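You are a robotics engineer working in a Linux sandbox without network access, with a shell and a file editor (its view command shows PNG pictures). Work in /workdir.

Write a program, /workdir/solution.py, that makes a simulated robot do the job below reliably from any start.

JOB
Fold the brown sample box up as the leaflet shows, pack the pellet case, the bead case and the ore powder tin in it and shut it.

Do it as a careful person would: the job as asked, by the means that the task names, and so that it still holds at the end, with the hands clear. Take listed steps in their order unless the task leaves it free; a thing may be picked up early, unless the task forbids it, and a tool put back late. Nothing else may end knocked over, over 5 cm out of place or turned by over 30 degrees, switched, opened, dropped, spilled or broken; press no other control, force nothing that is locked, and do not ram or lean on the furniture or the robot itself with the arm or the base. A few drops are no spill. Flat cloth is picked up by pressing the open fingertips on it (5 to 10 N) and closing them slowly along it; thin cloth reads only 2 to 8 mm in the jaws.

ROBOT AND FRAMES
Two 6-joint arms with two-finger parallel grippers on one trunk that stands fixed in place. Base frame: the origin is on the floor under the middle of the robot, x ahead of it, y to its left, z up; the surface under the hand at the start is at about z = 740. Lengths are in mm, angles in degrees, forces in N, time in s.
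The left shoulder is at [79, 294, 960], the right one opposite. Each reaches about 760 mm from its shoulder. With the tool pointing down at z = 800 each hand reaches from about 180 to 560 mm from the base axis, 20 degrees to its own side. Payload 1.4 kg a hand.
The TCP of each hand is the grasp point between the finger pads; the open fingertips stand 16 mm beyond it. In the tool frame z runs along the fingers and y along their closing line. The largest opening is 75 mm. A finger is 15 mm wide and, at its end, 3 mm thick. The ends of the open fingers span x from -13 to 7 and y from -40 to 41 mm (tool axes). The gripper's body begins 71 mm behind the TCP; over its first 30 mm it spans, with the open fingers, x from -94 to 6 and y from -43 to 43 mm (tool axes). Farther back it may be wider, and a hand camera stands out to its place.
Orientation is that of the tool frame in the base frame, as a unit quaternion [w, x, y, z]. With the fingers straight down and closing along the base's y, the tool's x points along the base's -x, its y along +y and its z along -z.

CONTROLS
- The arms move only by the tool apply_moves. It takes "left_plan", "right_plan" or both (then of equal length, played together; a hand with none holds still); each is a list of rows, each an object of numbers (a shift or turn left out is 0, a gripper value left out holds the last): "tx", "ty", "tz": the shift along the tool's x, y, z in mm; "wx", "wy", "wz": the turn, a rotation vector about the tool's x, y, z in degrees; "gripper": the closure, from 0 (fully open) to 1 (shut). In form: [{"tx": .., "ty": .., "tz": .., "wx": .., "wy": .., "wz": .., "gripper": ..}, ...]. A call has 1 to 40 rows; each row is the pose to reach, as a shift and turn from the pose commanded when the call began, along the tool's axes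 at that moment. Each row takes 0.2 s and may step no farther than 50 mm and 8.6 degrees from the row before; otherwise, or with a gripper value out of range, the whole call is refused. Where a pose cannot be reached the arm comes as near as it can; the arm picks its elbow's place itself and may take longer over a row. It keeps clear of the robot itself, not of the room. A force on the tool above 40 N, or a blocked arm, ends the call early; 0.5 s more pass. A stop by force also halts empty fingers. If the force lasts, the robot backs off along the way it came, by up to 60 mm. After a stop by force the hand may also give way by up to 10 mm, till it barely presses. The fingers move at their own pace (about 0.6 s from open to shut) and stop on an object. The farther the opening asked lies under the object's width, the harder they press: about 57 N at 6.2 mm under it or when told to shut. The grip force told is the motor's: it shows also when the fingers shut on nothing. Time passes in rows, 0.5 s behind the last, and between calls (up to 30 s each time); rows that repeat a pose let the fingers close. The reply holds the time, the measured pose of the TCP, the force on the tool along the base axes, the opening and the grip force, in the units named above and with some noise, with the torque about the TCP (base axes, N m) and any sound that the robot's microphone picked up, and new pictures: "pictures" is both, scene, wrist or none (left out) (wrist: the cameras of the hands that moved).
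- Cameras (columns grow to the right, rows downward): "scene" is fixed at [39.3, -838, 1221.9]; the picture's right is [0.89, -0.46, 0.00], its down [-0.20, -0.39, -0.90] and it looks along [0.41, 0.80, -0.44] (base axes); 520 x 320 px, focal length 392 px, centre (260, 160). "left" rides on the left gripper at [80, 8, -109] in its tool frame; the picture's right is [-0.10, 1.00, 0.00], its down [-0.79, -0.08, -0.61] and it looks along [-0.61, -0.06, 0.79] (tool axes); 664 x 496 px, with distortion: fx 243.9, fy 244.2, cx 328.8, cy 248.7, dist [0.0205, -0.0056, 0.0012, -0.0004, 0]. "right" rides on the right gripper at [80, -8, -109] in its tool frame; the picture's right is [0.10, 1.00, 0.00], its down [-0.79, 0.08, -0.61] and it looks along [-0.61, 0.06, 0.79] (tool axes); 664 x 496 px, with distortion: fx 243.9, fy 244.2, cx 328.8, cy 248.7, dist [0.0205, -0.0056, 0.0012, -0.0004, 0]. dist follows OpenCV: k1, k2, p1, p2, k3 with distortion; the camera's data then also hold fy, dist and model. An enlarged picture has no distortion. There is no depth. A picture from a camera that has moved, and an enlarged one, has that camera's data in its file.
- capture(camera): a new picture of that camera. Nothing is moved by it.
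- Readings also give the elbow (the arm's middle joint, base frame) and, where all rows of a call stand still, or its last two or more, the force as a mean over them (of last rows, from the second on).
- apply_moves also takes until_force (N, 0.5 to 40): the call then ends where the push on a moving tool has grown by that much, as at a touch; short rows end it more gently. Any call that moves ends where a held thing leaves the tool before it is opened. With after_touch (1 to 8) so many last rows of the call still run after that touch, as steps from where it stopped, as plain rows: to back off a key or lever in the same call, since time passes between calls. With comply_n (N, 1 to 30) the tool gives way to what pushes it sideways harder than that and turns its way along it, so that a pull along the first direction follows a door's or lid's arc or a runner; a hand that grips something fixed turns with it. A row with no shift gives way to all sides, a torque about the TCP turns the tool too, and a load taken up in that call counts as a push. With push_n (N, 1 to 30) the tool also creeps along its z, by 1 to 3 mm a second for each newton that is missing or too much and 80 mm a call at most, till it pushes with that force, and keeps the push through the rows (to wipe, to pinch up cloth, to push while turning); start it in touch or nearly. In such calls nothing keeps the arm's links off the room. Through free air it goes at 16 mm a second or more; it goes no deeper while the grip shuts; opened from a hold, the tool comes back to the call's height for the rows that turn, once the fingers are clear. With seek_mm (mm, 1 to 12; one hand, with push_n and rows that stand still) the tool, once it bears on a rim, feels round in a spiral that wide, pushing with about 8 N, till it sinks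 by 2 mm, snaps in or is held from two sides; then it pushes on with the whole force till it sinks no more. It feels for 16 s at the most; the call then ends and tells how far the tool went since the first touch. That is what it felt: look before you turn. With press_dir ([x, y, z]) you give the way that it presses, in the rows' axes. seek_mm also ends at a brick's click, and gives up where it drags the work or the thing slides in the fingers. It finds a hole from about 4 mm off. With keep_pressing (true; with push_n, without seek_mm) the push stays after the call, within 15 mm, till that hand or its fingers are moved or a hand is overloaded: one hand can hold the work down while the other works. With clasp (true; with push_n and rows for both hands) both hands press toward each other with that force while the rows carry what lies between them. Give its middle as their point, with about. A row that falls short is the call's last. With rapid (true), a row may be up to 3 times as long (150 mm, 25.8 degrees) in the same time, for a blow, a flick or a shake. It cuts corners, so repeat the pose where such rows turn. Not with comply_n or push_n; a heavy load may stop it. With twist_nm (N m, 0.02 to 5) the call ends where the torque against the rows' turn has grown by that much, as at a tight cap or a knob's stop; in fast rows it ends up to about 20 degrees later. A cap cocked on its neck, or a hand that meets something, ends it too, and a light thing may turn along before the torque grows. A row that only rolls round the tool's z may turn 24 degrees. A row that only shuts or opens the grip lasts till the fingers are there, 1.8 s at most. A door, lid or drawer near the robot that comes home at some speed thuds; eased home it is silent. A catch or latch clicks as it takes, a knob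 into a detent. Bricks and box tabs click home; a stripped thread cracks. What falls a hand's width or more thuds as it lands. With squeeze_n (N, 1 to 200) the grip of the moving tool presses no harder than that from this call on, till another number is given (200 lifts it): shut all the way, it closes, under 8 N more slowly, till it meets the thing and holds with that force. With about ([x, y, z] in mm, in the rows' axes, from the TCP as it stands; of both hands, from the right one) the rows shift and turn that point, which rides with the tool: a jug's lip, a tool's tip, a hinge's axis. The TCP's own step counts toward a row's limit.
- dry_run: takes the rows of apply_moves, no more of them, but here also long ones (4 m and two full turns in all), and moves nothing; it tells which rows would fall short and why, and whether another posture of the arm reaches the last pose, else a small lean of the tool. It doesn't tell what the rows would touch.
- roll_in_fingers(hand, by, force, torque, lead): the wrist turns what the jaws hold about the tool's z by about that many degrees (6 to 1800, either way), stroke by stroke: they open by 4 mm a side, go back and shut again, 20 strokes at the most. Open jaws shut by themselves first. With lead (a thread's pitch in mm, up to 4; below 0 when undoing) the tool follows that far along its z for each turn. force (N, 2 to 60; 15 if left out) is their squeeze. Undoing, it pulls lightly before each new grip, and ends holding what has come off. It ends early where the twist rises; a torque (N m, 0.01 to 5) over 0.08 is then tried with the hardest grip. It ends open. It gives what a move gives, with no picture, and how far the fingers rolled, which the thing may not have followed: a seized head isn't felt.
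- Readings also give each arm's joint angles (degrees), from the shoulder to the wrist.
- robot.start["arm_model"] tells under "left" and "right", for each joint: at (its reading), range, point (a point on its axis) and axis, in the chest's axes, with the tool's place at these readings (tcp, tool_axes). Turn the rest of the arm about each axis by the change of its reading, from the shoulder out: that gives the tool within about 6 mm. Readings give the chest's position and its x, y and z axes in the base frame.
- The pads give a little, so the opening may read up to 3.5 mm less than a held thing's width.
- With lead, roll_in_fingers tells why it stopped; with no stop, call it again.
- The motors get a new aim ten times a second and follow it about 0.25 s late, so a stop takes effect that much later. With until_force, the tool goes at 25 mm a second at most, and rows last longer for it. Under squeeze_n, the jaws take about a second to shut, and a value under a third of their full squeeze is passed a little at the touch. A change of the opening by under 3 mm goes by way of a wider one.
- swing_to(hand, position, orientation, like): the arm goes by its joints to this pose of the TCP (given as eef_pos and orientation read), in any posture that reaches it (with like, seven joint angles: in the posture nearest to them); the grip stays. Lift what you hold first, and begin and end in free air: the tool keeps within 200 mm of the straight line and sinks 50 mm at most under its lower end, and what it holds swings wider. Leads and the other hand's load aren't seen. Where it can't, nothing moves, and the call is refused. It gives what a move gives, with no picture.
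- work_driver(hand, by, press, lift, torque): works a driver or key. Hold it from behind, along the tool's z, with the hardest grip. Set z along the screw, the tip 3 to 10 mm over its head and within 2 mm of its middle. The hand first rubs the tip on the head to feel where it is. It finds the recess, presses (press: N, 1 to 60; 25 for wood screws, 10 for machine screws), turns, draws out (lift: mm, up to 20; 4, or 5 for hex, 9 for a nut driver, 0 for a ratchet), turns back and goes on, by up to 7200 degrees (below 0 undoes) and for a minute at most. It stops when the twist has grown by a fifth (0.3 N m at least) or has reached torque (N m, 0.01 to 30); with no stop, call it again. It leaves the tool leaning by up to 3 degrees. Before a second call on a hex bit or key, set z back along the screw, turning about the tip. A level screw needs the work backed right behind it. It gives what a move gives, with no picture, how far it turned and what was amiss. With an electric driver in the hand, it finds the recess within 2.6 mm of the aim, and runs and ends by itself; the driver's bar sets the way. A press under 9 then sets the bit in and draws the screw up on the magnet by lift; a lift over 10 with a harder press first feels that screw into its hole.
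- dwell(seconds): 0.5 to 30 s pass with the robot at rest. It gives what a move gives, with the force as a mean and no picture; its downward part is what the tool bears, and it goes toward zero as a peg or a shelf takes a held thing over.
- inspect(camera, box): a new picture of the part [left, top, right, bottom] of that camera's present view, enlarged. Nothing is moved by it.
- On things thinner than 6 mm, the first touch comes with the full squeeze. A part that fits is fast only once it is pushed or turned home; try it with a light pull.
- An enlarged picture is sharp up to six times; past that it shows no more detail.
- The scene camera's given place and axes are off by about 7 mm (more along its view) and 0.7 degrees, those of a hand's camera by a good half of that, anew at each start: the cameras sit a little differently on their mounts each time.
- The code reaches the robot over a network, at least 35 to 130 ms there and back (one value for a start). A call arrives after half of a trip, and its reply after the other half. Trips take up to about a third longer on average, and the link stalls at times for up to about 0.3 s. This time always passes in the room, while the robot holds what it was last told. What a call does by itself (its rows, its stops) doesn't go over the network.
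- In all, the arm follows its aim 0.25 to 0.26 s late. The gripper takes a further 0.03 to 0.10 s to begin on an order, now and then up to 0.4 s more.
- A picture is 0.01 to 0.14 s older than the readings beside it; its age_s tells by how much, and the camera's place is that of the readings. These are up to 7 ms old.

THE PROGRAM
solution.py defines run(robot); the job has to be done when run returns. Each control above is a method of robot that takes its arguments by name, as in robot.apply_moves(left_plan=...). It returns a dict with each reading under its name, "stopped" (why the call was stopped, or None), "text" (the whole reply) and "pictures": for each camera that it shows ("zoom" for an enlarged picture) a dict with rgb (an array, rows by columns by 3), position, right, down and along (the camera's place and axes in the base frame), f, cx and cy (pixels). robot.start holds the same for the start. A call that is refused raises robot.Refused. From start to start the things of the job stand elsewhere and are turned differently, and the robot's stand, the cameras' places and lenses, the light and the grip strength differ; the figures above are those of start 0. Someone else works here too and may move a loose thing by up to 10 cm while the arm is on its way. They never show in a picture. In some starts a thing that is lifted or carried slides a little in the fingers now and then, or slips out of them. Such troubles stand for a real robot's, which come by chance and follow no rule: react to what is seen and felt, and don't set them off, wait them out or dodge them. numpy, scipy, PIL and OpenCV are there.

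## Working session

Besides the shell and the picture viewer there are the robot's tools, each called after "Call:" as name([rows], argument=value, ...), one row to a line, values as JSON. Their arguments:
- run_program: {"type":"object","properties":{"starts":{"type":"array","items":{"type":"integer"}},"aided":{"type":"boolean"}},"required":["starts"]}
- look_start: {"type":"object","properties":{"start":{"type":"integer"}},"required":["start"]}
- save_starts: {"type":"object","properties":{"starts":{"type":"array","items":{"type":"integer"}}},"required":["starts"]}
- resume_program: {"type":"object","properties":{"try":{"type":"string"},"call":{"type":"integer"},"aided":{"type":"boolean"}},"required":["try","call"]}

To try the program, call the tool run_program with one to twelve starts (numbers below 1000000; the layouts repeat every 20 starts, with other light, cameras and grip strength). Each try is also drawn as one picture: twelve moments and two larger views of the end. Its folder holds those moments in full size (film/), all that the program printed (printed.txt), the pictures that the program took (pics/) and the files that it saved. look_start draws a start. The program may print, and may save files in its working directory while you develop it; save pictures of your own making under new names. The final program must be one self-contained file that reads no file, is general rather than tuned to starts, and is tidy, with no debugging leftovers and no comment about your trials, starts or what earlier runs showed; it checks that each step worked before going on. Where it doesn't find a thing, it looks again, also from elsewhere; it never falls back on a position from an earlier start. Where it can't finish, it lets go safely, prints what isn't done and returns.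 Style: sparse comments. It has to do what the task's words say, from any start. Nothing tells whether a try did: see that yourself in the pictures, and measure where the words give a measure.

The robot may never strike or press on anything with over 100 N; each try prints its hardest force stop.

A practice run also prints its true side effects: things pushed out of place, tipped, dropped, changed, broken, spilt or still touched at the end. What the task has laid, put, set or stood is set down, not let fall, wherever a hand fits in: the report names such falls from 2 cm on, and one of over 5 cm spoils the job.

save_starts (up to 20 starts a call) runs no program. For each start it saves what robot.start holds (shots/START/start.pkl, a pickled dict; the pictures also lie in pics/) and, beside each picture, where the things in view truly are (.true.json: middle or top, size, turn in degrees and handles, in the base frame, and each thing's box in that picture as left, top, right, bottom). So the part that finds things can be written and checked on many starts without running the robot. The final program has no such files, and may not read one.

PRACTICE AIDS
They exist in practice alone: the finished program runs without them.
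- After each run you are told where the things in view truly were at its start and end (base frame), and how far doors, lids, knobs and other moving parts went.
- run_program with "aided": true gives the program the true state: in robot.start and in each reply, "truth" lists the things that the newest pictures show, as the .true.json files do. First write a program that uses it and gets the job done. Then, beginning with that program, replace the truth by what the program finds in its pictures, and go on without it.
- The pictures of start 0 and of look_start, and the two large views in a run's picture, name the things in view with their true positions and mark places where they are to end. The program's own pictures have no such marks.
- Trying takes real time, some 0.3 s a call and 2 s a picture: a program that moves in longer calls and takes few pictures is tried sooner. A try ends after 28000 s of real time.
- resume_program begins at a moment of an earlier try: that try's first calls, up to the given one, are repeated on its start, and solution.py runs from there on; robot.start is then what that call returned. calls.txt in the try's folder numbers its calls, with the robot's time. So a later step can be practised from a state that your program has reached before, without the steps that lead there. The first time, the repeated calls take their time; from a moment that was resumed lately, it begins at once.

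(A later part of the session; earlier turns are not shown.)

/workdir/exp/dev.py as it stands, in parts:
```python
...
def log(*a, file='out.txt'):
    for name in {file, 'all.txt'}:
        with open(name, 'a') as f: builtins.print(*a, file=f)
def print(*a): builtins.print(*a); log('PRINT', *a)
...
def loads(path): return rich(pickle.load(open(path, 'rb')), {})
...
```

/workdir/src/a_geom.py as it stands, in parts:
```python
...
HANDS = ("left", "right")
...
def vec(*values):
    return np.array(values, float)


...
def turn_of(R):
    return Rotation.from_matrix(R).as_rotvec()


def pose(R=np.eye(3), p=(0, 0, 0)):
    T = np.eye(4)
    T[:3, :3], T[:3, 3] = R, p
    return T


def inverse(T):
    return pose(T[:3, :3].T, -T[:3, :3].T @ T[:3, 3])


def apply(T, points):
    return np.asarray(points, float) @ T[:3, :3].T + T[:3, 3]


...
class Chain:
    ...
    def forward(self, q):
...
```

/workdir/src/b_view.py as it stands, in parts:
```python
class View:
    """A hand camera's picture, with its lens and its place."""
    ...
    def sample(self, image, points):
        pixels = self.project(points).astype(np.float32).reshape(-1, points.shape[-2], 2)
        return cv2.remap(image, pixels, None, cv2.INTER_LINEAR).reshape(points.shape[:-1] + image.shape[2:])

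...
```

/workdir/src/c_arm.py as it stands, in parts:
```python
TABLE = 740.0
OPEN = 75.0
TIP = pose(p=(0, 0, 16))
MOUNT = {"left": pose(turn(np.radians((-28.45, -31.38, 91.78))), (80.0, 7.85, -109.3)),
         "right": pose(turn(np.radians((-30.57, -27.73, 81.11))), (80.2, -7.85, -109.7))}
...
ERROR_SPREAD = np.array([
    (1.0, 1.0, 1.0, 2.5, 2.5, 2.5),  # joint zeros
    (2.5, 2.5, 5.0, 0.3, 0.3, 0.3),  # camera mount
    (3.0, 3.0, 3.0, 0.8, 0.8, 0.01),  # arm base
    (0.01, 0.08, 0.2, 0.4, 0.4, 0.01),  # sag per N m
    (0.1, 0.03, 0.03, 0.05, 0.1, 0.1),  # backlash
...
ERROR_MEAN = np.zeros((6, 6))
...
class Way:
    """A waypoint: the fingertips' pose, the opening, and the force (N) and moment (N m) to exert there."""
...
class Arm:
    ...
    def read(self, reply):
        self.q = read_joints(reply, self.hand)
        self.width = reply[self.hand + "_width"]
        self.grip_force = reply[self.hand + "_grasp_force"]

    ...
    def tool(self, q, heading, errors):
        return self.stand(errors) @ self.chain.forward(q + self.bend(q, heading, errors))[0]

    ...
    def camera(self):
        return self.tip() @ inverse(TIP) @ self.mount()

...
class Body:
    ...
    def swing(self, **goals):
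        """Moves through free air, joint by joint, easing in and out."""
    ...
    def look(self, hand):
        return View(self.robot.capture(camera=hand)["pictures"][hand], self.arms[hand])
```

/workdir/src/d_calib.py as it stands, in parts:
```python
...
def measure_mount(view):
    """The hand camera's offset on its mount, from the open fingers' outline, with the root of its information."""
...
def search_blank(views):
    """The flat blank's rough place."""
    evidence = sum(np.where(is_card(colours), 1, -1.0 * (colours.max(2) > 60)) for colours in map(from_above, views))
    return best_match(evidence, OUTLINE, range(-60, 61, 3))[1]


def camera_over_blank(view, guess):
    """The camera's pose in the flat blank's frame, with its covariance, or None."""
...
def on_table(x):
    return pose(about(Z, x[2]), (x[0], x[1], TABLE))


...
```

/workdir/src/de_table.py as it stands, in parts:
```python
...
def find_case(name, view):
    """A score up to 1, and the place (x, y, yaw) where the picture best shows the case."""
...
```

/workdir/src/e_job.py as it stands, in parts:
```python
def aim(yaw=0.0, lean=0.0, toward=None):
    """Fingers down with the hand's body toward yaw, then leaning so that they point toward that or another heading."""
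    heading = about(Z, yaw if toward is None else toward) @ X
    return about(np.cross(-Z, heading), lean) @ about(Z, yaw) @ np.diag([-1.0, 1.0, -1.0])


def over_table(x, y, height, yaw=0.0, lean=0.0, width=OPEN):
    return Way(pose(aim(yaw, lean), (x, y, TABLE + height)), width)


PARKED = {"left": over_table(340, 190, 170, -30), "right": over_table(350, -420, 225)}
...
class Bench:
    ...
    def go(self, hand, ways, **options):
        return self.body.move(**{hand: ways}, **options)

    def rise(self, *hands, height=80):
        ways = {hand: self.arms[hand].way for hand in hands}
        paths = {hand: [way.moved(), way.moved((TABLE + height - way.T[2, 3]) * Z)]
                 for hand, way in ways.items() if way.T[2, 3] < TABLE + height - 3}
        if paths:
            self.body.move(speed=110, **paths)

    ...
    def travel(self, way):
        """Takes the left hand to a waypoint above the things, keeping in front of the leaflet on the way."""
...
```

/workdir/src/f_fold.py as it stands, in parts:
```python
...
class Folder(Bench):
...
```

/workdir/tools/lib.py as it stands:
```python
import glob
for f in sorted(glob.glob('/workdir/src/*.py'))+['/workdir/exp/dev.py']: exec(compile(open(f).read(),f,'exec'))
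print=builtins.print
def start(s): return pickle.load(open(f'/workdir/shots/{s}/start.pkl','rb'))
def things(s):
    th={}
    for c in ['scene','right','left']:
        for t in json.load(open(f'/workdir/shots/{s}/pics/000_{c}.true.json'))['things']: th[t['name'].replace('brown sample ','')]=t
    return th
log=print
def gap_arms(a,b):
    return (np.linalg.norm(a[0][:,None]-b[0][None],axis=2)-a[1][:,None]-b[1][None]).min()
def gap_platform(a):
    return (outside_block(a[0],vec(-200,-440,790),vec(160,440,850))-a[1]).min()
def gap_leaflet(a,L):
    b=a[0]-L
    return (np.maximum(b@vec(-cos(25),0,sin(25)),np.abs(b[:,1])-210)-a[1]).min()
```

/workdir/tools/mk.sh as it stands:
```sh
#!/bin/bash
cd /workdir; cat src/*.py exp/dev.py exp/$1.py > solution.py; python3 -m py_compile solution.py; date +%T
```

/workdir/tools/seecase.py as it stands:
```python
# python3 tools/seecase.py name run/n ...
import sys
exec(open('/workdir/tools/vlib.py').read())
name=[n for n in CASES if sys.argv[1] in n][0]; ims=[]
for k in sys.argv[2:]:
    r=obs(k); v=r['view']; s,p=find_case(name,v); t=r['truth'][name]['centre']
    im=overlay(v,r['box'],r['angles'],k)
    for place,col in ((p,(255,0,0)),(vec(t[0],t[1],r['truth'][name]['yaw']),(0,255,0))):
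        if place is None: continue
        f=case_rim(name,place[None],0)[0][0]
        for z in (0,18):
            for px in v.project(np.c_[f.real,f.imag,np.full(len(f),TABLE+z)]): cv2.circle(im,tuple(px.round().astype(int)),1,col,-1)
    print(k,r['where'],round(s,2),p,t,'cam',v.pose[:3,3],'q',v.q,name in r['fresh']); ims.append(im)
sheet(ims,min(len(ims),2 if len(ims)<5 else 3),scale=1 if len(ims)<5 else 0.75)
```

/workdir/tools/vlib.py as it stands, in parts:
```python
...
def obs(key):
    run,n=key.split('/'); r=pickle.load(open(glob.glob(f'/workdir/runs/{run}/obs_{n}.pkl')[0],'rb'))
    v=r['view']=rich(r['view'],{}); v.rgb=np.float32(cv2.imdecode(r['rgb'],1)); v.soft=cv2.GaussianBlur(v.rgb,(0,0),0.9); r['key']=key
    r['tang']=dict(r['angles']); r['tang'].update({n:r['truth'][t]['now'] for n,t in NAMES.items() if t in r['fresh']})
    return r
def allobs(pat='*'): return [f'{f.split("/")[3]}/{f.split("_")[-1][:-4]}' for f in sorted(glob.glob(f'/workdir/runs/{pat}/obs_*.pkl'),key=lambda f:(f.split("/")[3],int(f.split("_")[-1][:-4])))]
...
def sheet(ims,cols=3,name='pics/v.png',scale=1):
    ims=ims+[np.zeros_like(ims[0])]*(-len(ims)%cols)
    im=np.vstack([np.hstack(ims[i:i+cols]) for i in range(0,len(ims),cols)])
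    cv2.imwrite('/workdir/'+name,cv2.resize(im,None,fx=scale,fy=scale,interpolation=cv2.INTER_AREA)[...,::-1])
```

```bash
cd /workdir && cat > tools/t31.py <<'EOF'
exec(open('/workdir/tools/vlib.py').read())
for run,n in (('056_start20',359),('056_start11',47),('056_start6',638)):
    job = loads(f'/workdir/runs/{run}/state_{n}.pkl'); cal = job.calibration; arm = job.arms['left']
    print(run); print(np.round((arm.errors - ERROR_MEAN) / ERROR_SPREAD, 1))
    S = [s for s in cal.sights if s[0].hand == 'left']
    if n == 359: print(np.array([s[0].q for s in S]))
    def f(x):
        e = {'left': arm.errors + x[:36].reshape(6, 6) * ERROR_SPREAD}; P = np.array(cal.places) + x[36:].reshape(-1, 3); out = []
        for view, place, seen, weight in S:
            gap = inverse(on_table(P[place]) @ seen) @ cal.camera(view, e); out.append(weight @ np.r_[gap[:3, 3], np.degrees(turn_of(gap[:3, :3]))])
        return np.concatenate(out + [x[:36], x[36:] / 100])
    N = 36 + 3 * len(cal.places); J = np.array([(f(d * 1e-3) - f(0 * d)) * 1e3 for d in np.eye(N)]).T; C = np.linalg.inv(J.T @ J)
    for q in (vec(11.5, 75.3, 17.8, 74.1, 64.1, -62.6), vec(16.6, 68.1, 30.7, 66.3, 95, 10.1), vec(20, 60, 55, 50, 90, 0), vec(20, 20, 130, 20, 90, 0)):
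        g = lambda x: apply(inverse(on_table(cal.places[-1] + x[-3:])), (arm.tool(q, 0 * q, arm.errors + x[:36].reshape(6, 6) * ERROR_SPREAD) @ TIP)[:3, 3])
        G = np.array([(g(d * 1e-3) - g(0 * d)) * 1e3 for d in np.eye(N)]).T
        print(q, np.sqrt(np.diag(G @ C @ G.T)), (arm.tool(q, 0 * q, arm.errors) @ TIP)[:3, 3])
EOF
python3 tools/t31.py; grep -E "^#(36[89]|37[0-9]|38[0-9]) " runs/056_start20/all.txt | grep -E "carry|draw" | cut -c1-170
```

```text
056_start20
[[-0.3 -0.2 -0.3 -0.7 -0.8  0.8]
 [-1.1  1.8  0.3  0.3  0.3  1.5]
 [-0.1  0.5 -0.2  0.5 -1.3 -0. ]
 [-0.  -0.3 -0.  -0.1  0.3  0. ]
 [ 0.8  0.   0.2  0.8  0.3 -0.1]
 [ 0.1 -0.6 -0.1 -0.2 -0.8 -0.1]]
[[ 36.9  29.   71.8  77.8  90.1  22.1]
 [ 35.6  37.9  68.8  71.4  90.5 -49.2]
 [ 22.8  28.7  73.8  63.7  91.    2.9]
 [ 44.9  37.7  81.1  59.7  89.8   0. ]
 [ 50.5  44.1  76.2  60.6  91.  -60.2]
 [ 41.   36.6  86.   49.3 103.   49.2]
 [ 23.4  24.4 120.6  10.   67.3  28.8]
 [ 42.   44.7  70.6  66.1  91.1  -8.9]
 [ 42.5  39.6  90.7  23.1  68.8 -37.6]]
[ 11.5  75.3  17.8  74.1  64.1 -62.6] [1.2 1.2 2.2] [603.7 143.1 824.8]
[16.6 68.1 30.7 66.3 95.  10.1] [1.  1.2 1.8] [584.3 149.2 823.4]
[20. 60. 55. 50. 90.  0.] [0.8 1.  1.5] [551.6 118.5 785.5]
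[ 20.  20. 130.  20.  90.   0.] [0.8 0.7 1. ] [332.9 196.9 767.3]
056_start11
[[ 0.8 -0.3 -0.1  0.2 -0.1 -0.5]
 [-0.2  0.2  0.6 -0.4 -0.1  0.2]
 [-0.4 -0.6 -0.1 -0.3 -0.8 -0. ]
 [ 0.  -0.1  0.2  0.4  0.  -0. ]
 [ 0.5  0.2 -0.2  0.6  0.   0.2]
 [-0.2  0.1 -0.  -0.6 -0.   0.7]]
[ 11.5  75.3  17.8  74.1  64.1 -62.6] [2.6 2.8 6.1] [590.4 135.8 815. ]
[16.6 68.1 30.7 66.3 95.  10.1] [2.3 2.4 5.4] [568.7 146.5 816.2]
[20. 60. 55. 50. 90.  0.] [2.  2.2 4.4] [535.7 116.7 779.2]
[ 20.  20. 130.  20.  90.   0.] [4.4 1.5 2.9] [318.3 199.3 766.1]
056_start6
[[ 0.5 -0.5 -0.5  0.9  0.7 -0.3]
 [-1.   1.2 -0.1 -0.3 -0.6  0.5]
 [-0.1 -0.3 -1.   0.4 -0.6 -0. ]
 [ 0.  -0.5  0.1  0.1  0.1  0. ]
 [ 0.7  1.2  0.   0.8  0.1 -0.6]
 [-0.2 -0.3  0.2 -0.1 -0.3 -0.1]]
[ 11.5  75.3  17.8  74.1  64.1 -62.6] [1.5 1.4 2.8] [589.5 147.5 816.2]
[16.6 68.1 30.7 66.3 95.  10.1] [1.2 1.5 2.3] [568.7 157.7 819.1]
[20. 60. 55. 50. 90.  0.] [1.  1.2 1.9] [537.1 127.9 780.8]
[ 20.  20. 130.  20.  90.   0.] [0.8 0.8 1. ] [318.8 209.8 764.4]
#368 t831 carry:1396 l [198.9 241.5   5.2] e [-3.2 -5.1 -0.8] r1 F [-0.  1. -1.] w 75.0 g 0 ft [-1.  0.  1.]
#369 t835 carry:1397 l [199.8 242.4   4.3] e [-2.3 -4.2 -1.7] r1 F [ 0.  0. -2.] w 0.0 g 32 ft [-2.  1.  3.]
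#377 t847 carry:1396 l [207.7 240.    3.8] e [-3.9 -5.  -2.2] r1 F [ 1.  0. -2.] w 75.0 g 0 ft [-7.  2.  3.]
#378 t851 carry:1397 l [210.  241.4   4.2] e [-1.5 -3.6 -1.8] r1 F [ 0.  0. -2.] w 0.0 g 15 ft [-0. -1.  2.]
#386 t863 carry:1396 l [202.7 241.8   4.5] e [0. 0. 0.] r0 F [0. 0. 0.] w 75.0 g 0 ft [-2.  1.  0.]
```

```bash
cd /workdir && cat > tools/t32.py <<'EOF'
exec(open('/workdir/tools/vlib.py').read())
job = loads('/workdir/runs/056_start20/state_359.pkl'); ims=[]
for n in (8, 348, 363, 376):
    r = obs(f'056_start20/{n}'); v = r['view']
    if n < 12: v.pose = job.calibration.camera(v, {'left': job.arms['left'].errors})
    G = np.stack(np.meshgrid(np.arange(760, 380, -1.0), np.arange(330, 0, -1.0), [TABLE], indexing='ij'), -1)[:, :, 0]
    im = (255*np.clip(v.sample(v.rgb, G)/255, 0, 1)**0.6).astype(np.uint8).copy()
    im[10::50] //= 2; im[:, 30::50] //= 2
    print(n, v.q, v.pose[:3,3], job.calibration.camera(v, {'left': job.arms['left'].errors})[:3,3]); ims.append(im)
sheet(ims, 4)
EOF
python3 tools/t32.py
```

```text
8 [22.8 28.7 73.8 63.7 91.   2.9] [ 347.1  172.4 1040.3] [ 347.1  172.4 1040.3]
348 [  8.9  49.3  65.   54.9 103.9  42.1] [454.3 172.5 926.6] [454.3 172.5 926.6]
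363 [15.4 67.9 31.1 65.8 93.6  6.2] [478.2 175.7 921.9] [479.  175.5 922.9]
376 [16.6 68.1 30.7 66.3 95.  10.1] [474.2 160.3 921.7] [475.1 160.1 922.8]
```

View /workdir/pics/v.png

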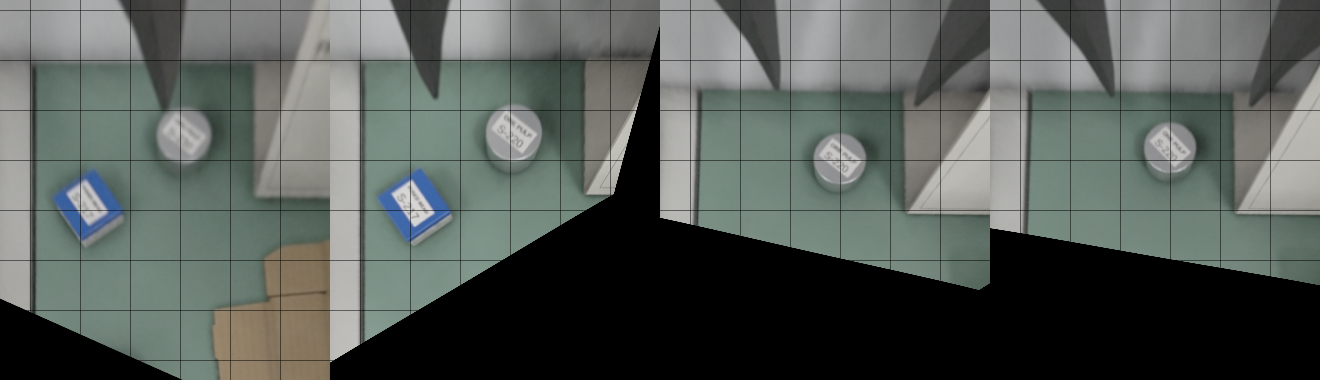

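```bash
cd /workdir && ls runs/056_start20/pics | tail -24 | tr '\n' ' '; sed -n 360,366p runs/056_start20/calls.txt | cut -c1-200; cat > tools/t33.py <<'EOF'
exec(open('/workdir/tools/vlib.py').read())
import json
run='056_start20'
job = loads(f'/workdir/runs/{run}/state_359.pkl')
J = sorted(f for f in glob.glob(f'/workdir/runs/{run}/pics/*.json') if 'true' not in f and 'scene' not in f)[2:]
O = allobs(run); print(len(J), len(O), open(J[-1]).read()[:600])
for f, k in list(zip(J, O))[-12:]:
    j = json.load(open(f)); v = obs(k)['view']; T = job.arms[v.hand].chain.forward(v.q)[0] @ MOUNT[v.hand]
    print(f[-14:], k[-3:], v.q, vec(*j['position']) - T[:3, 3], np.degrees(np.cross(T[:3, 2], j['along'])))
EOF
python3 tools/t33.py
```

```text
394_left.json 394_left.png 397_left.json 397_left.png 403_left.json 403_left.png 405_left.json 405_left.png 408_left.json 408_left.png 413_left.json 413_left.png 417_left.json 417_left.png 426_left.json 426_left.png 435_left.json 435_left.png 443_left.json 443_left.png 452_left.json 452_left.png 456_scene.json 456_scene.png 360 817.6 s apply_moves
361 822.2 s apply_moves
362 823.7 s apply_moves
363 823.8 s capture
364 825.8 s apply_moves
365 826.9 s apply_moves
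366 828.6 s apply_moves
80 80 {"position": [480.3, 173.7, 924.4], "right": [0.1719, 0.9831, 0.0628], "down": [0.5655, -0.1507, 0.8109], "along": [0.8066, -0.1039, -0.5818], "f": 243.9, "cx": 328.8, "cy": 248.7, "fy": 244.2, "dist": [0.0205, -0.0056, 0.0012, -0.0004, 0], "model": "radial", "age_s": 0.045}
384_right.json 336 [  1.5  33.1  94.3  53.7  91.  -89.1] [-0.1  0.2  0.6] [0. 0. 0.]
/394_left.json 345 [46.2 44.9 57.8 66.9 94.4 14.2] [-0.   0.3  0.1] [ 0.1 -0.   0.1]
/397_left.json 348 [  8.9  49.3  65.   54.9 103.9  42.1] [ 0.1 -0.4  0.7] [ 0.1 -0.1  0. ]
/403_left.json 354 [52.9 66.  31.9 65.7 90.5 -2.1] [0.3 0.5 0.4] [ 0.1 -0.   0.1]
/405_left.json 356 [46.4 45.3 57.4 67.7 94.4 14.9] [ 0.2  0.5 -0. ] [0.1 0.1 0.1]
/408_left.json 359 [ 11.5  75.3  17.8  74.1  64.1 -62.6] [-0.5  0.7 -1.7] [ 0.2  0.1 -0.1]
/413_left.json 363 [15.4 67.9 31.1 65.8 93.6  6.2] [0.6 0.2 0.8] [ 0.1 -0.3  0.2]
/417_left.json 367 [16.6 68.3 30.1 66.7 94.9 10. ] [0.6 0.2 0.5] [ 0.1 -0.2  0.1]
/426_left.json 376 [16.6 68.1 30.7 66.3 95.  10.1] [ 0.3 -0.3  0.9] [ 0.  -0.2  0.1]
/435_left.json 385 [16.4 74.1 18.3 71.6 94.7  9.9] [-0.3  0.1 -0.3] [0.1 0.1 0.1]
/443_left.json 392 [15.8 74.7 17.3 71.3 94.9  9.9] [-0.3 -0.1 -0.2] [0.1 0.1 0.1]
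/452_left.json 401 [15.6 73.9 17.6 72.1 94.9 10. ] [-0.2  0.4 -0.7] [0.1 0.1 0.1]
```

```bash
cd /workdir && cat > tools/t33.py <<'EOF'
exec(open('/workdir/tools/vlib.py').read())
for n in (8,348,354,359,363,401):
    v=obs(f'056_start20/{n}')['view']; print(n, measure_mount(v), v.heading, v.width)
EOF
python3 tools/t33.py; python3 tools/seecase.py bead 056_start20/354 056_start20/356 | cut -c1-100; grep -E "^#(35[0-8]) " runs/056_start20/all.txt | cut -c1-170; ls runs/056_start20 | grep -v -E "obs_|state_"; ls runs/056_start20/film
```

```text
8 [-2.3  2.7  1.4 -0.8  0.   0.6] [-1. -1.  1. -1.  1.  1.] 75.0
348 [-2.6  4.2  1.3  0.   0.1  0.5] [-1.   1.  -1.   1.  -0.7 -1. ] 75.0
354 [-3.1  4.4  1.3  0.1  0.2  0.4] [-0.2  1.  -1.   1.  -1.  -1. ] 62.4
359 [-2.5  4.4  1.1  0.1  0.   0.6] [-1.   1.  -1.   1.  -1.  -0.8] 75.0
363 [-2.2  4.2  1.1 -0.  -0.1  0.5] [-1.  1. -1.  1. -1. -1.] 75.0
401 [-2.3  4.4  1.3  0.1 -0.1  0.5] [-1.  1. -1.  1. -1. -1.] 75.0
056_start20/354 carry:1415 1.0 [ 393.  -139.4   37.5] [389.0, -134.0, 752.0] cam [326.8 -43.6 929.3]
056_start20/356 pack:1447 1.0 [ 393.  -138.6   37.5] [389.0, -134.0, 752.0] cam [293.9  13.6 996.9] 
#350 t795 carry:1397 l [160.7 331.3   3.4] e [-0.6 -4.4 -2.6] r1 F [ 1.  1. -3.] w 48.3 g 28 ft [-3.  0.  2.]
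#351 t802 carry:1407 l [ -0.6 -38.2  78.8] e [-0.6 -2.2  2.8] r0 F [ 1. -1. -3.] w 48.3 g 28 ft [-4.  7. -1.]
#352 t804 carry:1411 l [ -2.6 -35.6   6.2] e [-2.6  0.4 -1.7] r1 F [ 1. -1. -5.] w 48.3 g 28 ft [0. 2. 5.]
#353 t807 carry:1414 l [ -3.8 -36.6  90.7] e [-3.8 -0.6 -9.2] r1 F [-0.  1.  2.] w 62.4 g 0 ft [-4.  6. -1.]
#354 t807 bead case [ 393.  -139.4   37.5] e [ 4.  -5.4] uv [  0.6 -40.9]
#355 t810 travel:918 l [-12.6  59.3 147.3] e [-2.6 -0.7 -2.7] r1 F [0. 0. 1.] w 1.3 g 0 ft [-2.  1. -1.]
#356 t810 pack:1447 l [392.9 -97.8   0.9] e [ 2.9 -3.8 -0.1]  s0.79 d1.1 flap=90(84)
#357 t814 travel:918 l [ 91.7 239.8  86.3] e [-1.8 -3.1 -3.7] r1 F [-0.  1.  3.] w 75.0 g 0 ft [ 5. -1. -1.]
#358 t816 travel:920 l [212.6 236.4  82.3] e [-7.4 -4.4 -7.7] r0 F [-2.  2.  5.] w 75.0 g 0 ft [-2. -1. -0.]
all.txt
calls.txt
film
film.png
out.txt
pics
printed.txt
solution.py
00_0s.png
01_47s.png
02_77s.png
03_118s.png
04_167s.png
05_215s.png
06_304s.png
07_376s.png
08_530s.png
09_736s.png
10_818s.png
11_894s.png
```

View /workdir/pics/v.png

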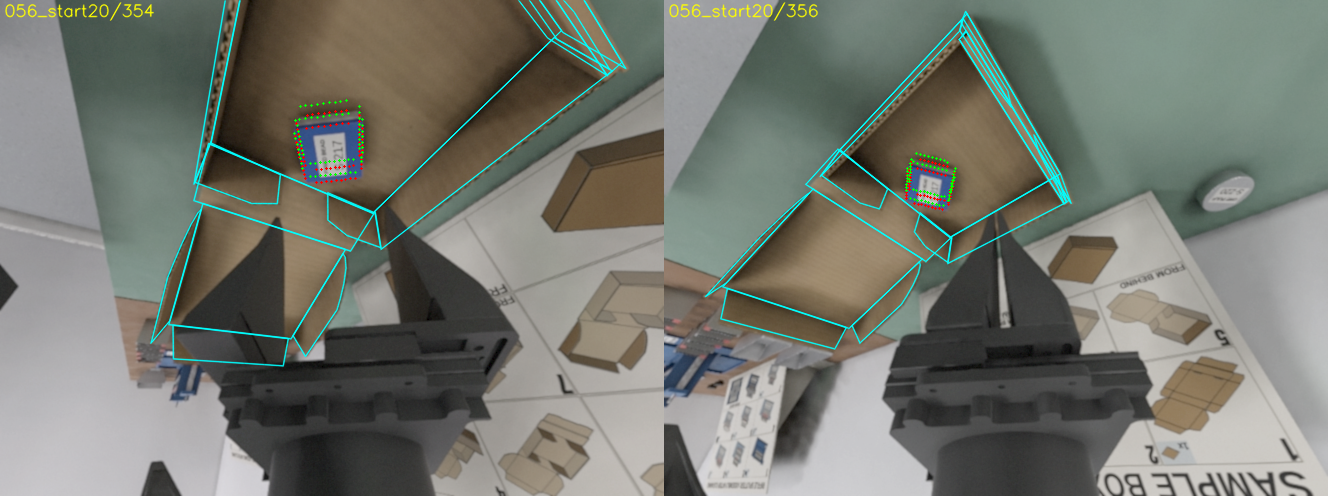

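```bash
cd /workdir && ls runs/056_start20/pics | grep -c true; python3 - <<'EOF'
exec(open('/workdir/tools/vlib.py').read())
for n in (354,356,359,363,385):
    r=obs(f'056_start20/{n}'); print(n, [(k[:14], r['truth'][k].get('centre'), {a:b for a,b in r['truth'][k].items() if 'box' in a or 'pic' in a}) for k in r['fresh'] if 'now' not in r['truth'][k]][:6])
EOF
```

```text
0
354 [('box', [390.0, -94.0, 741.0], {}), ('pellet case', [370.0, 231.0, 749.0], {}), ('inside', None, {}), ('bead case', [389.0, -134.0, 752.0], {}), ('ore powder tin', [607.0, 152.0, 749.0], {})]
356 [('box', [390.0, -94.0, 741.0], {}), ('pellet case', [370.0, 231.0, 749.0], {}), ('inside', None, {}), ('bead case', [389.0, -134.0, 752.0], {}), ('ore powder tin', [607.0, 152.0, 749.0], {})]
359 [('box', [390.0, -94.0, 741.0], {}), ('pellet case', [370.0, 231.0, 749.0], {}), ('inside', None, {}), ('bead case', [389.0, -134.0, 752.0], {}), ('ore powder tin', [607.0, 152.0, 749.0], {}), ('sample box lea', [627.0, -130.0, 885.0], {})]
363 [('box', [390.0, -94.0, 741.0], {}), ('pellet case', [370.0, 231.0, 749.0], {}), ('inside', None, {}), ('bead case', [389.0, -134.0, 752.0], {}), ('ore powder tin', [607.0, 152.0, 749.0], {}), ('sample box lea', [627.0, -130.0, 885.0], {})]
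385 [('box', [390.0, -94.0, 741.0], {}), ('pellet case', [370.0, 231.0, 749.0], {}), ('inside', None, {}), ('bead case', [389.0, -134.0, 752.0], {}), ('ore powder tin', [630.0, 150.0, 749.0], {}), ('sample box lea', [627.0, -130.0, 885.0], {})]
```

View /workdir/runs/056_start20/film/11_894s.png

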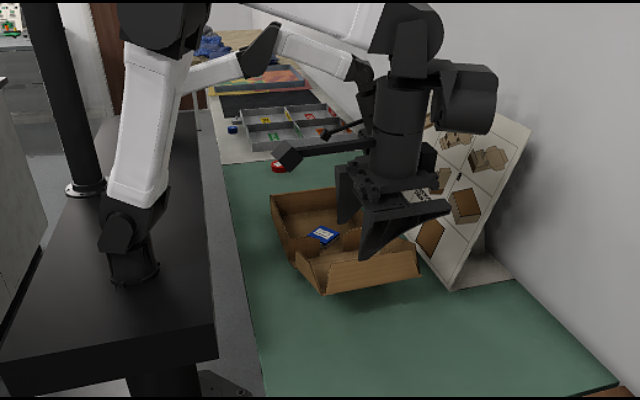

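```bash
cd /workdir && cp exp/a.py exp/stroke58.py && cat > exp/a.py <<'EOF'
UNTIL, MAXFAIL = 'raise_sides', 0
def raise_sides(self):
    self.rise(*HANDS); self.body.swing(**PARKED); a = self.arms['left']
    for x, y in ((450,190),(520,190),(560,190),(590,190),(610,190),(560,190),(480,190)):
        self.travel(Way(pose(aim(-115, 18, -15), (x, y, TABLE + 90)), OPEN)) if x == 450 else self.go('left', Way(pose(aim(-115, 18, -15), (x, y, TABLE + 90)), OPEN), speed=120)
        v = self.body.look('left')
        seen = camera_over_blank(v, inverse(self.box) @ v.pose) or camera_over_blank(v, inverse(search_blank([v])) @ v.pose)
        if seen:
            T = self.box @ seen[0]
            log(x, a.q, 'shift', T[:3, 3] - v.pose[:3, 3], 'rot', np.degrees(turn_of(T[:3, :3] @ v.pose[:3, :3].T)), 'sd', np.sqrt(np.diag(seen[1])), 'read-fk', self.body.robot.last['left_eef_pos'] - a.chain.forward(a.q)[0][:3, 3])
        else: log(x, 'not seen')
    self.body.swing(**PARKED)
Folder.raise_sides = raise_sides
EOF
tools/mk.sh a
```

```text
05:42:15
```

Call:
run_program(starts=[20], aided=true)

```text
start 20: the program ran to its end; ended at 99 s after 51 calls; force stops 0; side effects: none; picture: runs/059_start20/film.png
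truly, at the start (base frame, mm): brown sample box middle [387.0, -86.0, 741.0], turned -175.0 degrees; pellet case middle [370.0, 231.0, 749.0], turned 29.0 degrees; brown sample box inside top [387.0, -88.0, 743.0], turned -175.0 degrees; bead case middle [542.0, 243.0, 749.0], turned -145.0 degrees; ore powder tin middle [607.0, 152.0, 749.0], turned -128.0 degrees; brown sample box right side middle [277.0, -96.0, 741.0], turned to -0.0 degrees (shut 90.0, open 0.0); brown sample box right front ear middle [266.0, 18.0, 741.0], turned to -0.0 degrees (shut 90.0, open 0.0); brown sample box front wall middle [376.0, 29.0, 741.0], turned to -0.0 degrees (shut 90.0, open 0.0); brown sample box wall top middle [374.0, 59.0, 741.0], turned to -0.0 degrees (shut 90.0, open 0.0); brown sample box right back ear middle [288.0, -211.0, 741.0], turned to 0.0 degrees (shut 90.0, open 0.0); brown sample box inner wall middle [371.0, 88.0, 741.0], turned to -0.0 degrees (shut 90.0, open 0.0); brown sample box back wall middle [398.0, -201.0, 741.0], turned to -0.0 degrees (shut 90.0, open 0.0); brown sample box left side middle [497.0, -76.0, 741.0], turned to -0.0 degrees (shut 90.0, open 0.0); brown sample box left front ear middle [486.0, 39.0, 741.0], turned to -0.0 degrees (shut 90.0, open 0.0); brown sample box left back ear middle [508.0, -190.0, 741.0], turned to 0.0 degrees (shut 90.0, open 0.0); brown sample box right lid wing middle [308.0, -324.0, 741.0], turned to 0.0 degrees (shut 90.0, open 0.0)
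truly, at the end (base frame, mm): brown sample box middle [378.0, -126.0, 742.0], turned -178.0 degrees; pellet case middle [370.0, 231.0, 749.0], turned 29.0 degrees; brown sample box inside top [378.0, -128.0, 743.0], turned -178.0 degrees; bead case middle [542.0, 243.0, 749.0], turned -145.0 degrees; ore powder tin middle [607.0, 152.0, 749.0], turned -128.0 degrees; brown sample box inner wall middle [373.0, 49.0, 742.0], turned to 0.2 degrees (shut 90.0, open 0.0); brown sample box lid flap middle [387.0, -458.0, 742.0], turned to 0.1 degrees (shut 90.0, open 0.0); brown sample box lid middle [384.0, -353.0, 741.0], turned to 0.0 degrees (shut 90.0, open 0.0); brown sample box wall top middle [374.0, 19.0, 742.0], turned to -0.2 degrees (shut 90.0, open 0.0); brown sample box right lid wing middle [284.0, -359.0, 742.0], turned to 0.3 degrees (shut 90.0, open 0.0); brown sample box front wall middle [375.0, -11.0, 742.0], turned to -0.0 degrees (shut 90.0, open 0.0); brown sample box left lid wing middle [485.0, -353.0, 742.0], turned to 0.1 degrees (shut 90.0, open 0.0); brown sample box right front ear middle [264.0, -15.0, 742.0], turned to 0.0 degrees (shut 90.0, open 0.0); brown sample box back wall middle [381.0, -242.0, 742.0], turned to -0.0 degrees (shut 90.0, open 0.0); brown sample box right back ear middle [271.0, -245.0, 742.0], turned to 0.1 degrees (shut 90.0, open 0.0); brown sample box left front ear middle [485.0, -8.0, 742.0], turned to 0.0 degrees (shut 90.0, open 0.0)
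truly, parts that move: brown sample box right side turns from 90 (shut) to 0 (open) degrees: -0 at the start, -0 to -0 on the way, 0 at the end; brown sample box right front ear turns from 90 (shut) to 0 (open) degrees: -0 at the start, -0 to -0 on the way, 0 at the end; brown sample box front wall turns from 90 (shut) to 0 (open) degrees: -0 at the start, -0 to -0 on the way, -0 at the end; brown sample box wall top turns from 90 (shut) to 0 (open) degrees: -0 at the start, -0.2 to -0 on the way, -0.2 at the end; brown sample box right back ear turns from 90 (shut) to 0 (open) degrees: 0 at the start, 0 to 0.1 on the way, 0.1 at the end; brown sample box inner wall turns from 90 (shut) to 0 (open) degrees: -0 at the start, -0 to 0.2 on the way, 0.2 at the end; brown sample box back wall turns from 90 (shut) to 0 (open) degrees: -0 at the start, -0 to -0 on the way, -0 at the end; brown sample box left side turns from 90 (shut) to 0 (open) degrees: -0 at the start, -0 to -0 on the way, 0 at the end
The box is folded, packed and shut.
```

```bash
cd /workdir && tail -12 runs/059*/out.txt | cut -c1-220
```

```text
calib [ 380.5 -128.1    1.4] miss [0.2 0.5 0.4 0.5 0.4 0.4 0.5 0.5 0.5 0.4 0.3 0.3 0.3 0.7 0.5 0.5 0.6 0.7] 2s
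== raise_sides #33 t70 05:44:18 
450 [ 23.4  20.9 115.8  27.5  94.2 -94.2] shift [ 1.  -1.6  0.8] rot [ 0.1  0.2 -0.3] sd [11.1 13.2  8.4  2.6  1.8  0.7] read-fk [ 0.  -0.1  0.6]
520 [ 19.5  33.2  96.9  33.7  92.5 -97.9] shift [1.9 0.4 0.5] rot [ 0.   0.5 -0.2] sd [12.5 17.3 10.8  3.3  2.2  1.3] read-fk [-0.1  0.4  0.1]
560 [ 17.9  40.9  83.9  38.9  92.1 -99.4] shift [-0.1 -1.5  0.7] rot [ 0.3  0.1 -0.2] sd [6.2 2.9 3.9 0.5 1.1 0.3] read-fk [0.3 0.3 0.5]
590 [  16.8   47.4   72.3   44.    91.7 -100.4] shift [-1.2 -0.2  0.4] rot [ 0.2 -0.  -0.1] sd [4.6 1.6 4.2 0.2 0.8 0.3] read-fk [0.1 0.3 0.3]
610 [  16.2   52.4   63.1   48.2   91.6 -101. ] shift [-1.5  0.1 -0.7] rot [ 0.1  0.1 -0. ] sd [4.3 1.3 4.3 0.2 0.7 0.3] read-fk [0.2 0.5 0.3]
560 [ 18.1  41.3  83.1  39.4  92.4 -99.2] shift [ 0.  -2.9 -0.7] rot [ 0.4  0.4 -0.4] sd [5.9 2.7 4.  0.4 1.  0.3] read-fk [-0.2  0.5  0.3]
480 not seen
PRINT The box is folded, packed and shut.
   #51 run:1604 PEEK box 378,-126,2 t0 
END 05:44:58
```

```bash
cd /workdir && cat > exp/a.py <<'EOF'
FROM, UNTIL, MAXFAIL = ('059_start20', 33, 'raise_sides'), 'raise_sides', 0
def raise_sides(self):
    self.rise(*HANDS); self.body.swing(**PARKED); a = self.arms['left']
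    for k, p in enumerate(((500,155,90,-20,18),(540,155,90,-20,18),(565,155,90,-20,18),(590,155,90,-20,18),(590,155,90,-20,30),(620,155,90,-20,30),(565,155,90,-20,18),(565,155,90,-90,18),(608,155,90,-90,18),(540,155,90,-90,18),(540,155,90,-20,18),(590,155,90,-20,18))):
        self.go('left', over_table(*p), speed=120) if k else self.travel(over_table(*p))
        v = self.body.look('left'); s, c = find_case('ore powder tin', v)
        log(p, a.q, c[:2], self.body.robot.last['left_ft_force'])
Folder.raise_sides = raise_sides
EOF
tools/mk.sh a
```

```text
05:45:19
```

Call:
resume_program(try="059_start20", call=33, aided=true)

```text
start 20: the program ran to its end; ended at 92 s after 20 calls; force stops 0; side effects: none; picture: runs/060_start20/film.png
truly, at the start (base frame, mm): brown sample box middle [387.0, -86.0, 741.0], turned -175.0 degrees; pellet case middle [370.0, 231.0, 749.0], turned 29.0 degrees; brown sample box inside top [387.0, -88.0, 743.0], turned -175.0 degrees; bead case middle [542.0, 243.0, 749.0], turned -145.0 degrees; ore powder tin middle [607.0, 152.0, 749.0], turned -128.0 degrees; brown sample box right side middle [277.0, -96.0, 741.0], turned to -0.0 degrees (shut 90.0, open 0.0); brown sample box right front ear middle [266.0, 18.0, 741.0], turned to -0.0 degrees (shut 90.0, open 0.0); brown sample box front wall middle [376.0, 29.0, 741.0], turned to -0.0 degrees (shut 90.0, open 0.0); brown sample box wall top middle [374.0, 59.0, 741.0], turned to -0.0 degrees (shut 90.0, open 0.0); brown sample box right back ear middle [288.0, -211.0, 741.0], turned to 0.0 degrees (shut 90.0, open 0.0); brown sample box inner wall middle [371.0, 88.0, 741.0], turned to -0.0 degrees (shut 90.0, open 0.0); brown sample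 box back wall middle [398.0, -201.0, 741.0], turned to -0.0 degrees (shut 90.0, open 0.0); brown sample box left side middle [497.0, -76.0, 741.0], turned to -0.0 degrees (shut 90.0, open 0.0); brown sample box left front ear middle [486.0, 39.0, 741.0], turned to -0.0 degrees (shut 90.0, open 0.0); brown sample box left back ear middle [508.0, -190.0, 741.0], turned to 0.0 degrees (shut 90.0, open 0.0); brown sample box right lid wing middle [308.0, -324.0, 741.0], turned to 0.0 degrees (shut 90.0, open 0.0)
truly, at the end (base frame, mm): brown sample box middle [378.0, -126.0, 742.0], turned -178.0 degrees; pellet case middle [370.0, 231.0, 749.0], turned 29.0 degrees; brown sample box inside top [378.0, -128.0, 743.0], turned -178.0 degrees; bead case middle [542.0, 243.0, 749.0], turned -145.0 degrees; ore powder tin middle [607.0, 152.0, 749.0], turned -128.0 degrees; brown sample box left front ear middle [485.0, -8.0, 742.0], turned to 0.0 degrees (shut 90.0, open 0.0); brown sample box inner wall middle [373.0, 49.0, 742.0], turned to 0.2 degrees (shut 90.0, open 0.0); brown sample box lid flap middle [387.0, -458.0, 742.0], turned to 0.1 degrees (shut 90.0, open 0.0); brown sample box wall top middle [374.0, 19.0, 742.0], turned to -0.2 degrees (shut 90.0, open 0.0); brown sample box lid middle [384.0, -353.0, 741.0], turned to 0.0 degrees (shut 90.0, open 0.0); brown sample box right lid wing middle [284.0, -359.0, 742.0], turned to 0.3 degrees (shut 90.0, open 0.0); brown sample box front wall middle [375.0, -11.0, 742.0], turned to -0.0 degrees (shut 90.0, open 0.0); brown sample box left lid wing middle [485.0, -353.0, 742.0], turned to 0.1 degrees (shut 90.0, open 0.0); sample box leaflet middle [630.0, -131.0, 885.0], turned -91.0 degrees; brown sample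 box back wall middle [381.0, -242.0, 742.0], turned to -0.0 degrees (shut 90.0, open 0.0); brown sample box right back ear middle [271.0, -245.0, 742.0], turned to 0.1 degrees (shut 90.0, open 0.0)
truly, parts that move: brown sample box right side turns from 90 (shut) to 0 (open) degrees: -0 at the start, -0 to -0 on the way, 0 at the end; brown sample box right front ear turns from 90 (shut) to 0 (open) degrees: -0 at the start, -0 to -0 on the way, 0 at the end; brown sample box front wall turns from 90 (shut) to 0 (open) degrees: -0 at the start, -0 to -0 on the way, -0 at the end; brown sample box wall top turns from 90 (shut) to 0 (open) degrees: -0 at the start, -0.2 to -0 on the way, -0.2 at the end; brown sample box right back ear turns from 90 (shut) to 0 (open) degrees: 0 at the start, 0 to 0.1 on the way, 0.1 at the end; brown sample box inner wall turns from 90 (shut) to 0 (open) degrees: -0 at the start, -0 to 0.2 on the way, 0.2 at the end; brown sample box back wall turns from 90 (shut) to 0 (open) degrees: -0 at the start, -0 to -0 on the way, -0 at the end; brown sample box left side turns from 90 (shut) to 0 (open) degrees: -0 at the start, -0 to -0 on the way, 0 at the end
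```

```bash
cd /workdir && tail -15 runs/060*/out.txt | cut -c1-220
```

```text
== raise_sides #33 t70 05:47:19 
(500, 155, 90, -20, 18) [18.5 39.6 82.  42.1 90.7 -3.4] [609.6 146.4] [-5.9, 2.0, 0.3]
(540, 155, 90, -20, 18) [17.  48.8 66.  48.9 90.5 -4.8] [611. 147.] [-7.8, 2.0, 0.0]
(565, 155, 90, -20, 18) [16.3 56.1 52.5 55.1 90.4 -5.5] [613. 147.] [-9.8, 2.3, -1.4]
(590, 155, 90, -20, 18) [15.5 67.6 29.8 66.8 89.7 -6.7] [606.  149.2] [6.7, -2.3, 1.5]
(590, 155, 90, -20, 30) [15.2 49.1 70.1 33.4 88.7 -6.1] [631. 140.] [3.9, -1.6, -1.7]
(620, 155, 90, -20, 30) [14.3 56.7 54.5 40.5 88.6 -6.9] [612.4 147. ] [-8.7, 3.0, 0.2]
(565, 155, 90, -20, 18) [16.3 56.5 52.3 55.1 90.4 -5.8] [614.6 147. ] [-4.4, 1.5, -1.8]
(565, 155, 90, -90, 18) [ 14.7  71.   22.9  83.1  73.7 -76.8] [615.4 144. ] [4.4, -2.0, 0.5]
y", line 335, in move
    raise Trouble(f"the {hand} hand cannot reach {way.T[:3, 3].round()}")
<run_path>.Trouble: the left hand cannot reach [586. 155. 830.]

   #53 run:1464 PEEK box 378,-126,2 t0 
```

```bash
cd /workdir && cat > exp/a.py <<'EOF'
FROM, UNTIL, MAXFAIL = ('059_start20', 33, 'raise_sides'), 'raise_sides', 0
def raise_sides(self):
    self.rise(*HANDS); self.body.swing(**PARKED); a = self.arms['left']; spy = self.body.robot
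    for k, p in enumerate(((480,155,90,-20,18),(590,155,90,-20,18),(590,155,90,-20,30))):
        self.go('left', over_table(*p), speed=120) if k else self.travel(over_table(*p))
        log(p, spy.last['time_s'], a.q)
        for j in range(4):
            if j > 1: a.read(spy.dwell(seconds=0.5))
            r = spy.capture(camera='left'); P = r['pictures']['left']; s, c = find_case('ore powder tin', View(P, a))
            log('  ', r.get('time_s'), a.q, c[:2], P['position'], P.get('age_s'), spy.last['left_ft_force'], list(r) if j + k == 0 else '')
Folder.raise_sides = raise_sides
EOF
tools/mk.sh a
```

```text
05:48:23
```

Call:
resume_program(try="059_start20", call=33, aided=true)

```text
start 20: the program ran to its end; ended at 91 s after 24 calls; force stops 0; side effects: none; picture: runs/061_start20/film.png
truly, at the start (base frame, mm): brown sample box middle [387.0, -86.0, 741.0], turned -175.0 degrees; pellet case middle [370.0, 231.0, 749.0], turned 29.0 degrees; brown sample box inside top [387.0, -88.0, 743.0], turned -175.0 degrees; bead case middle [542.0, 243.0, 749.0], turned -145.0 degrees; ore powder tin middle [607.0, 152.0, 749.0], turned -128.0 degrees; brown sample box right side middle [277.0, -96.0, 741.0], turned to -0.0 degrees (shut 90.0, open 0.0); brown sample box right front ear middle [266.0, 18.0, 741.0], turned to -0.0 degrees (shut 90.0, open 0.0); brown sample box front wall middle [376.0, 29.0, 741.0], turned to -0.0 degrees (shut 90.0, open 0.0); brown sample box wall top middle [374.0, 59.0, 741.0], turned to -0.0 degrees (shut 90.0, open 0.0); brown sample box right back ear middle [288.0, -211.0, 741.0], turned to 0.0 degrees (shut 90.0, open 0.0); brown sample box inner wall middle [371.0, 88.0, 741.0], turned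 to -0.0 degrees (shut 90.0, open 0.0); brown sample box back wall middle [398.0, -201.0, 741.0], turned to -0.0 degrees (shut 90.0, open 0.0); brown sample box left side middle [497.0, -76.0, 741.0], turned to -0.0 degrees (shut 90.0, open 0.0); brown sample box left front ear middle [486.0, 39.0, 741.0], turned to -0.0 degrees (shut 90.0, open 0.0); brown sample box left back ear middle [508.0, -190.0, 741.0], turned to 0.0 degrees (shut 90.0, open 0.0); brown sample box right lid wing middle [308.0, -324.0, 741.0], turned to 0.0 degrees (shut 90.0, open 0.0)
truly, at the end (base frame, mm): brown sample box middle [378.0, -126.0, 742.0], turned -178.0 degrees; pellet case middle [370.0, 231.0, 749.0], turned 29.0 degrees; brown sample box inside top [378.0, -128.0, 743.0], turned -178.0 degrees; bead case middle [542.0, 243.0, 749.0], turned -145.0 degrees; ore powder tin middle [607.0, 152.0, 749.0], turned -128.0 degrees; brown sample box left front ear middle [485.0, -8.0, 742.0], turned to 0.0 degrees (shut 90.0, open 0.0); brown sample box inner wall middle [373.0, 49.0, 742.0], turned to 0.2 degrees (shut 90.0, open 0.0); brown sample box lid flap middle [387.0, -458.0, 742.0], turned to 0.1 degrees (shut 90.0, open 0.0); brown sample box lid middle [384.0, -353.0, 741.0], turned to 0.0 degrees (shut 90.0, open 0.0); brown sample box wall top middle [374.0, 19.0, 742.0], turned to -0.2 degrees (shut 90.0, open 0.0); brown sample box right lid wing middle [284.0, -359.0, 742.0], turned to 0.3 degrees (shut 90.0, open 0.0); brown sample box front wall middle [375.0, -11.0, 742.0], turned to -0.0 degrees (shut 90.0, open 0.0); brown sample box left lid wing middle [485.0, -353.0, 742.0], turned to 0.1 degrees (shut 90.0, open 0.0); sample box leaflet middle [631.0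, -133.0, 885.0], turned -90.0 degrees; brown sample box back wall middle [381.0, -242.0, 742.0], turned to -0.0 degrees (shut 90.0, open 0.0); brown sample box right back ear middle [271.0, -245.0, 742.0], turned to 0.1 degrees (shut 90.0, open 0.0)
truly, parts that move: brown sample box right side turns from 90 (shut) to 0 (open) degrees: -0 at the start, -0 to -0 on the way, -0 at the end; brown sample box right front ear turns from 90 (shut) to 0 (open) degrees: -0 at the start, -0 to -0 on the way, 0 at the end; brown sample box front wall turns from 90 (shut) to 0 (open) degrees: -0 at the start, -0 to -0 on the way, -0 at the end; brown sample box wall top turns from 90 (shut) to 0 (open) degrees: -0 at the start, -0.2 to -0 on the way, -0.2 at the end; brown sample box right back ear turns from 90 (shut) to 0 (open) degrees: 0 at the start, 0 to 0.1 on the way, 0.1 at the end; brown sample box inner wall turns from 90 (shut) to 0 (open) degrees: -0 at the start, -0 to 0.2 on the way, 0.2 at the end; brown sample box back wall turns from 90 (shut) to 0 (open) degrees: -0 at the start, -0 to -0 on the way, -0 at the end; brown sample box left side turns from 90 (shut) to 0 (open) degrees: -0 at the start, -0 to -0 on the way, 0 at the end
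The box is folded, packed and shut.
```

```bash
cd /workdir && tail -18 runs/061*/out.txt | cut -c1-220
```

```text
(480, 155, 90, -20, 18) 79.7 [19.4 35.7 88.3 39.5 91.3 -2.9]
   None [19.4 35.7 88.3 39.5 91.3 -2.9] [610.6 146.8] [375.7 205.1 927. ] 0.047 [-5.2, 0.6, 0.7] ['stopped', 'text', 'taken', 'truth', 'pictures']
   None [19.4 35.7 88.3 39.5 91.3 -2.9] [610.6 146.8] [375.7 205.1 927. ] 0.026 [-5.2, 0.6, 0.7] 
   None [19.4 35.7 88.3 39.5 91.3 -2.9] [610.  146.8] [375.8 205.1 927. ] 0.044 [-2.8, 1.0, 0.5] 
   None [19.4 35.7 88.3 39.5 91.3 -2.9] [610.  146.6] [375.8 205.2 927. ] 0.052 [-2.4, 0.9, -0.2] 
(590, 155, 90, -20, 18) 84.0 [15.4 67.9 30.8 66.9 89.6 -6.9]
   None [15.4 67.9 30.8 66.9 89.6 -6.9] [593.  154.6] [480.5 206.9 924.8] 0.025 [-6.7, 2.4, 1.3] 
   None [15.4 67.9 30.8 66.9 89.6 -6.9] [590.  154.4] [483.2 206.3 928.3] 0.034 [-6.7, 2.4, 1.3] 
   None [15.3 67.9 29.4 67.  89.1 -6.9] [615.4 146.4] [483.7 206.5 928.2] 0.048 [3.2, -0.3, 2.7] 
   None [15.3 67.9 29.7 66.8 89.1 -7. ] [615.4 146.4] [483.4 206.9 927.1] 0.029 [3.3, -1.1, 0.7] 
(590, 155, 90, -20, 30) 88.1 [15.1 49.  70.  33.2 88.8 -6.3]
   None [15.1 49.  70.  33.2 88.8 -6.3] [637.4 138.6] [465.5 211.5 893.4] 0.043 [8.5, -1.5, 0.4] 
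   None [15.1 49.  70.  33.2 88.8 -6.3] [634.  139.4] [462.2 212.3 890.4] 0.026 [8.5, -1.5, 0.4] 
   None [15.1 48.8 71.5 33.1 88.8 -6.3] [612.6 147. ] [460.9 212.6 889.5] 0.034 [-1.9, -0.2, -1.2] 
   None [15.1 48.8 71.5 33.1 88.8 -6.3] [611.8 147.6] [461.1 212.7 889.7] 0.051 [-1.4, 0.6, -1.7] 
PRINT The box is folded, packed and shut.
   #57 run:1604 PEEK box 378,-126,2 t0 
END 05:49:19
```

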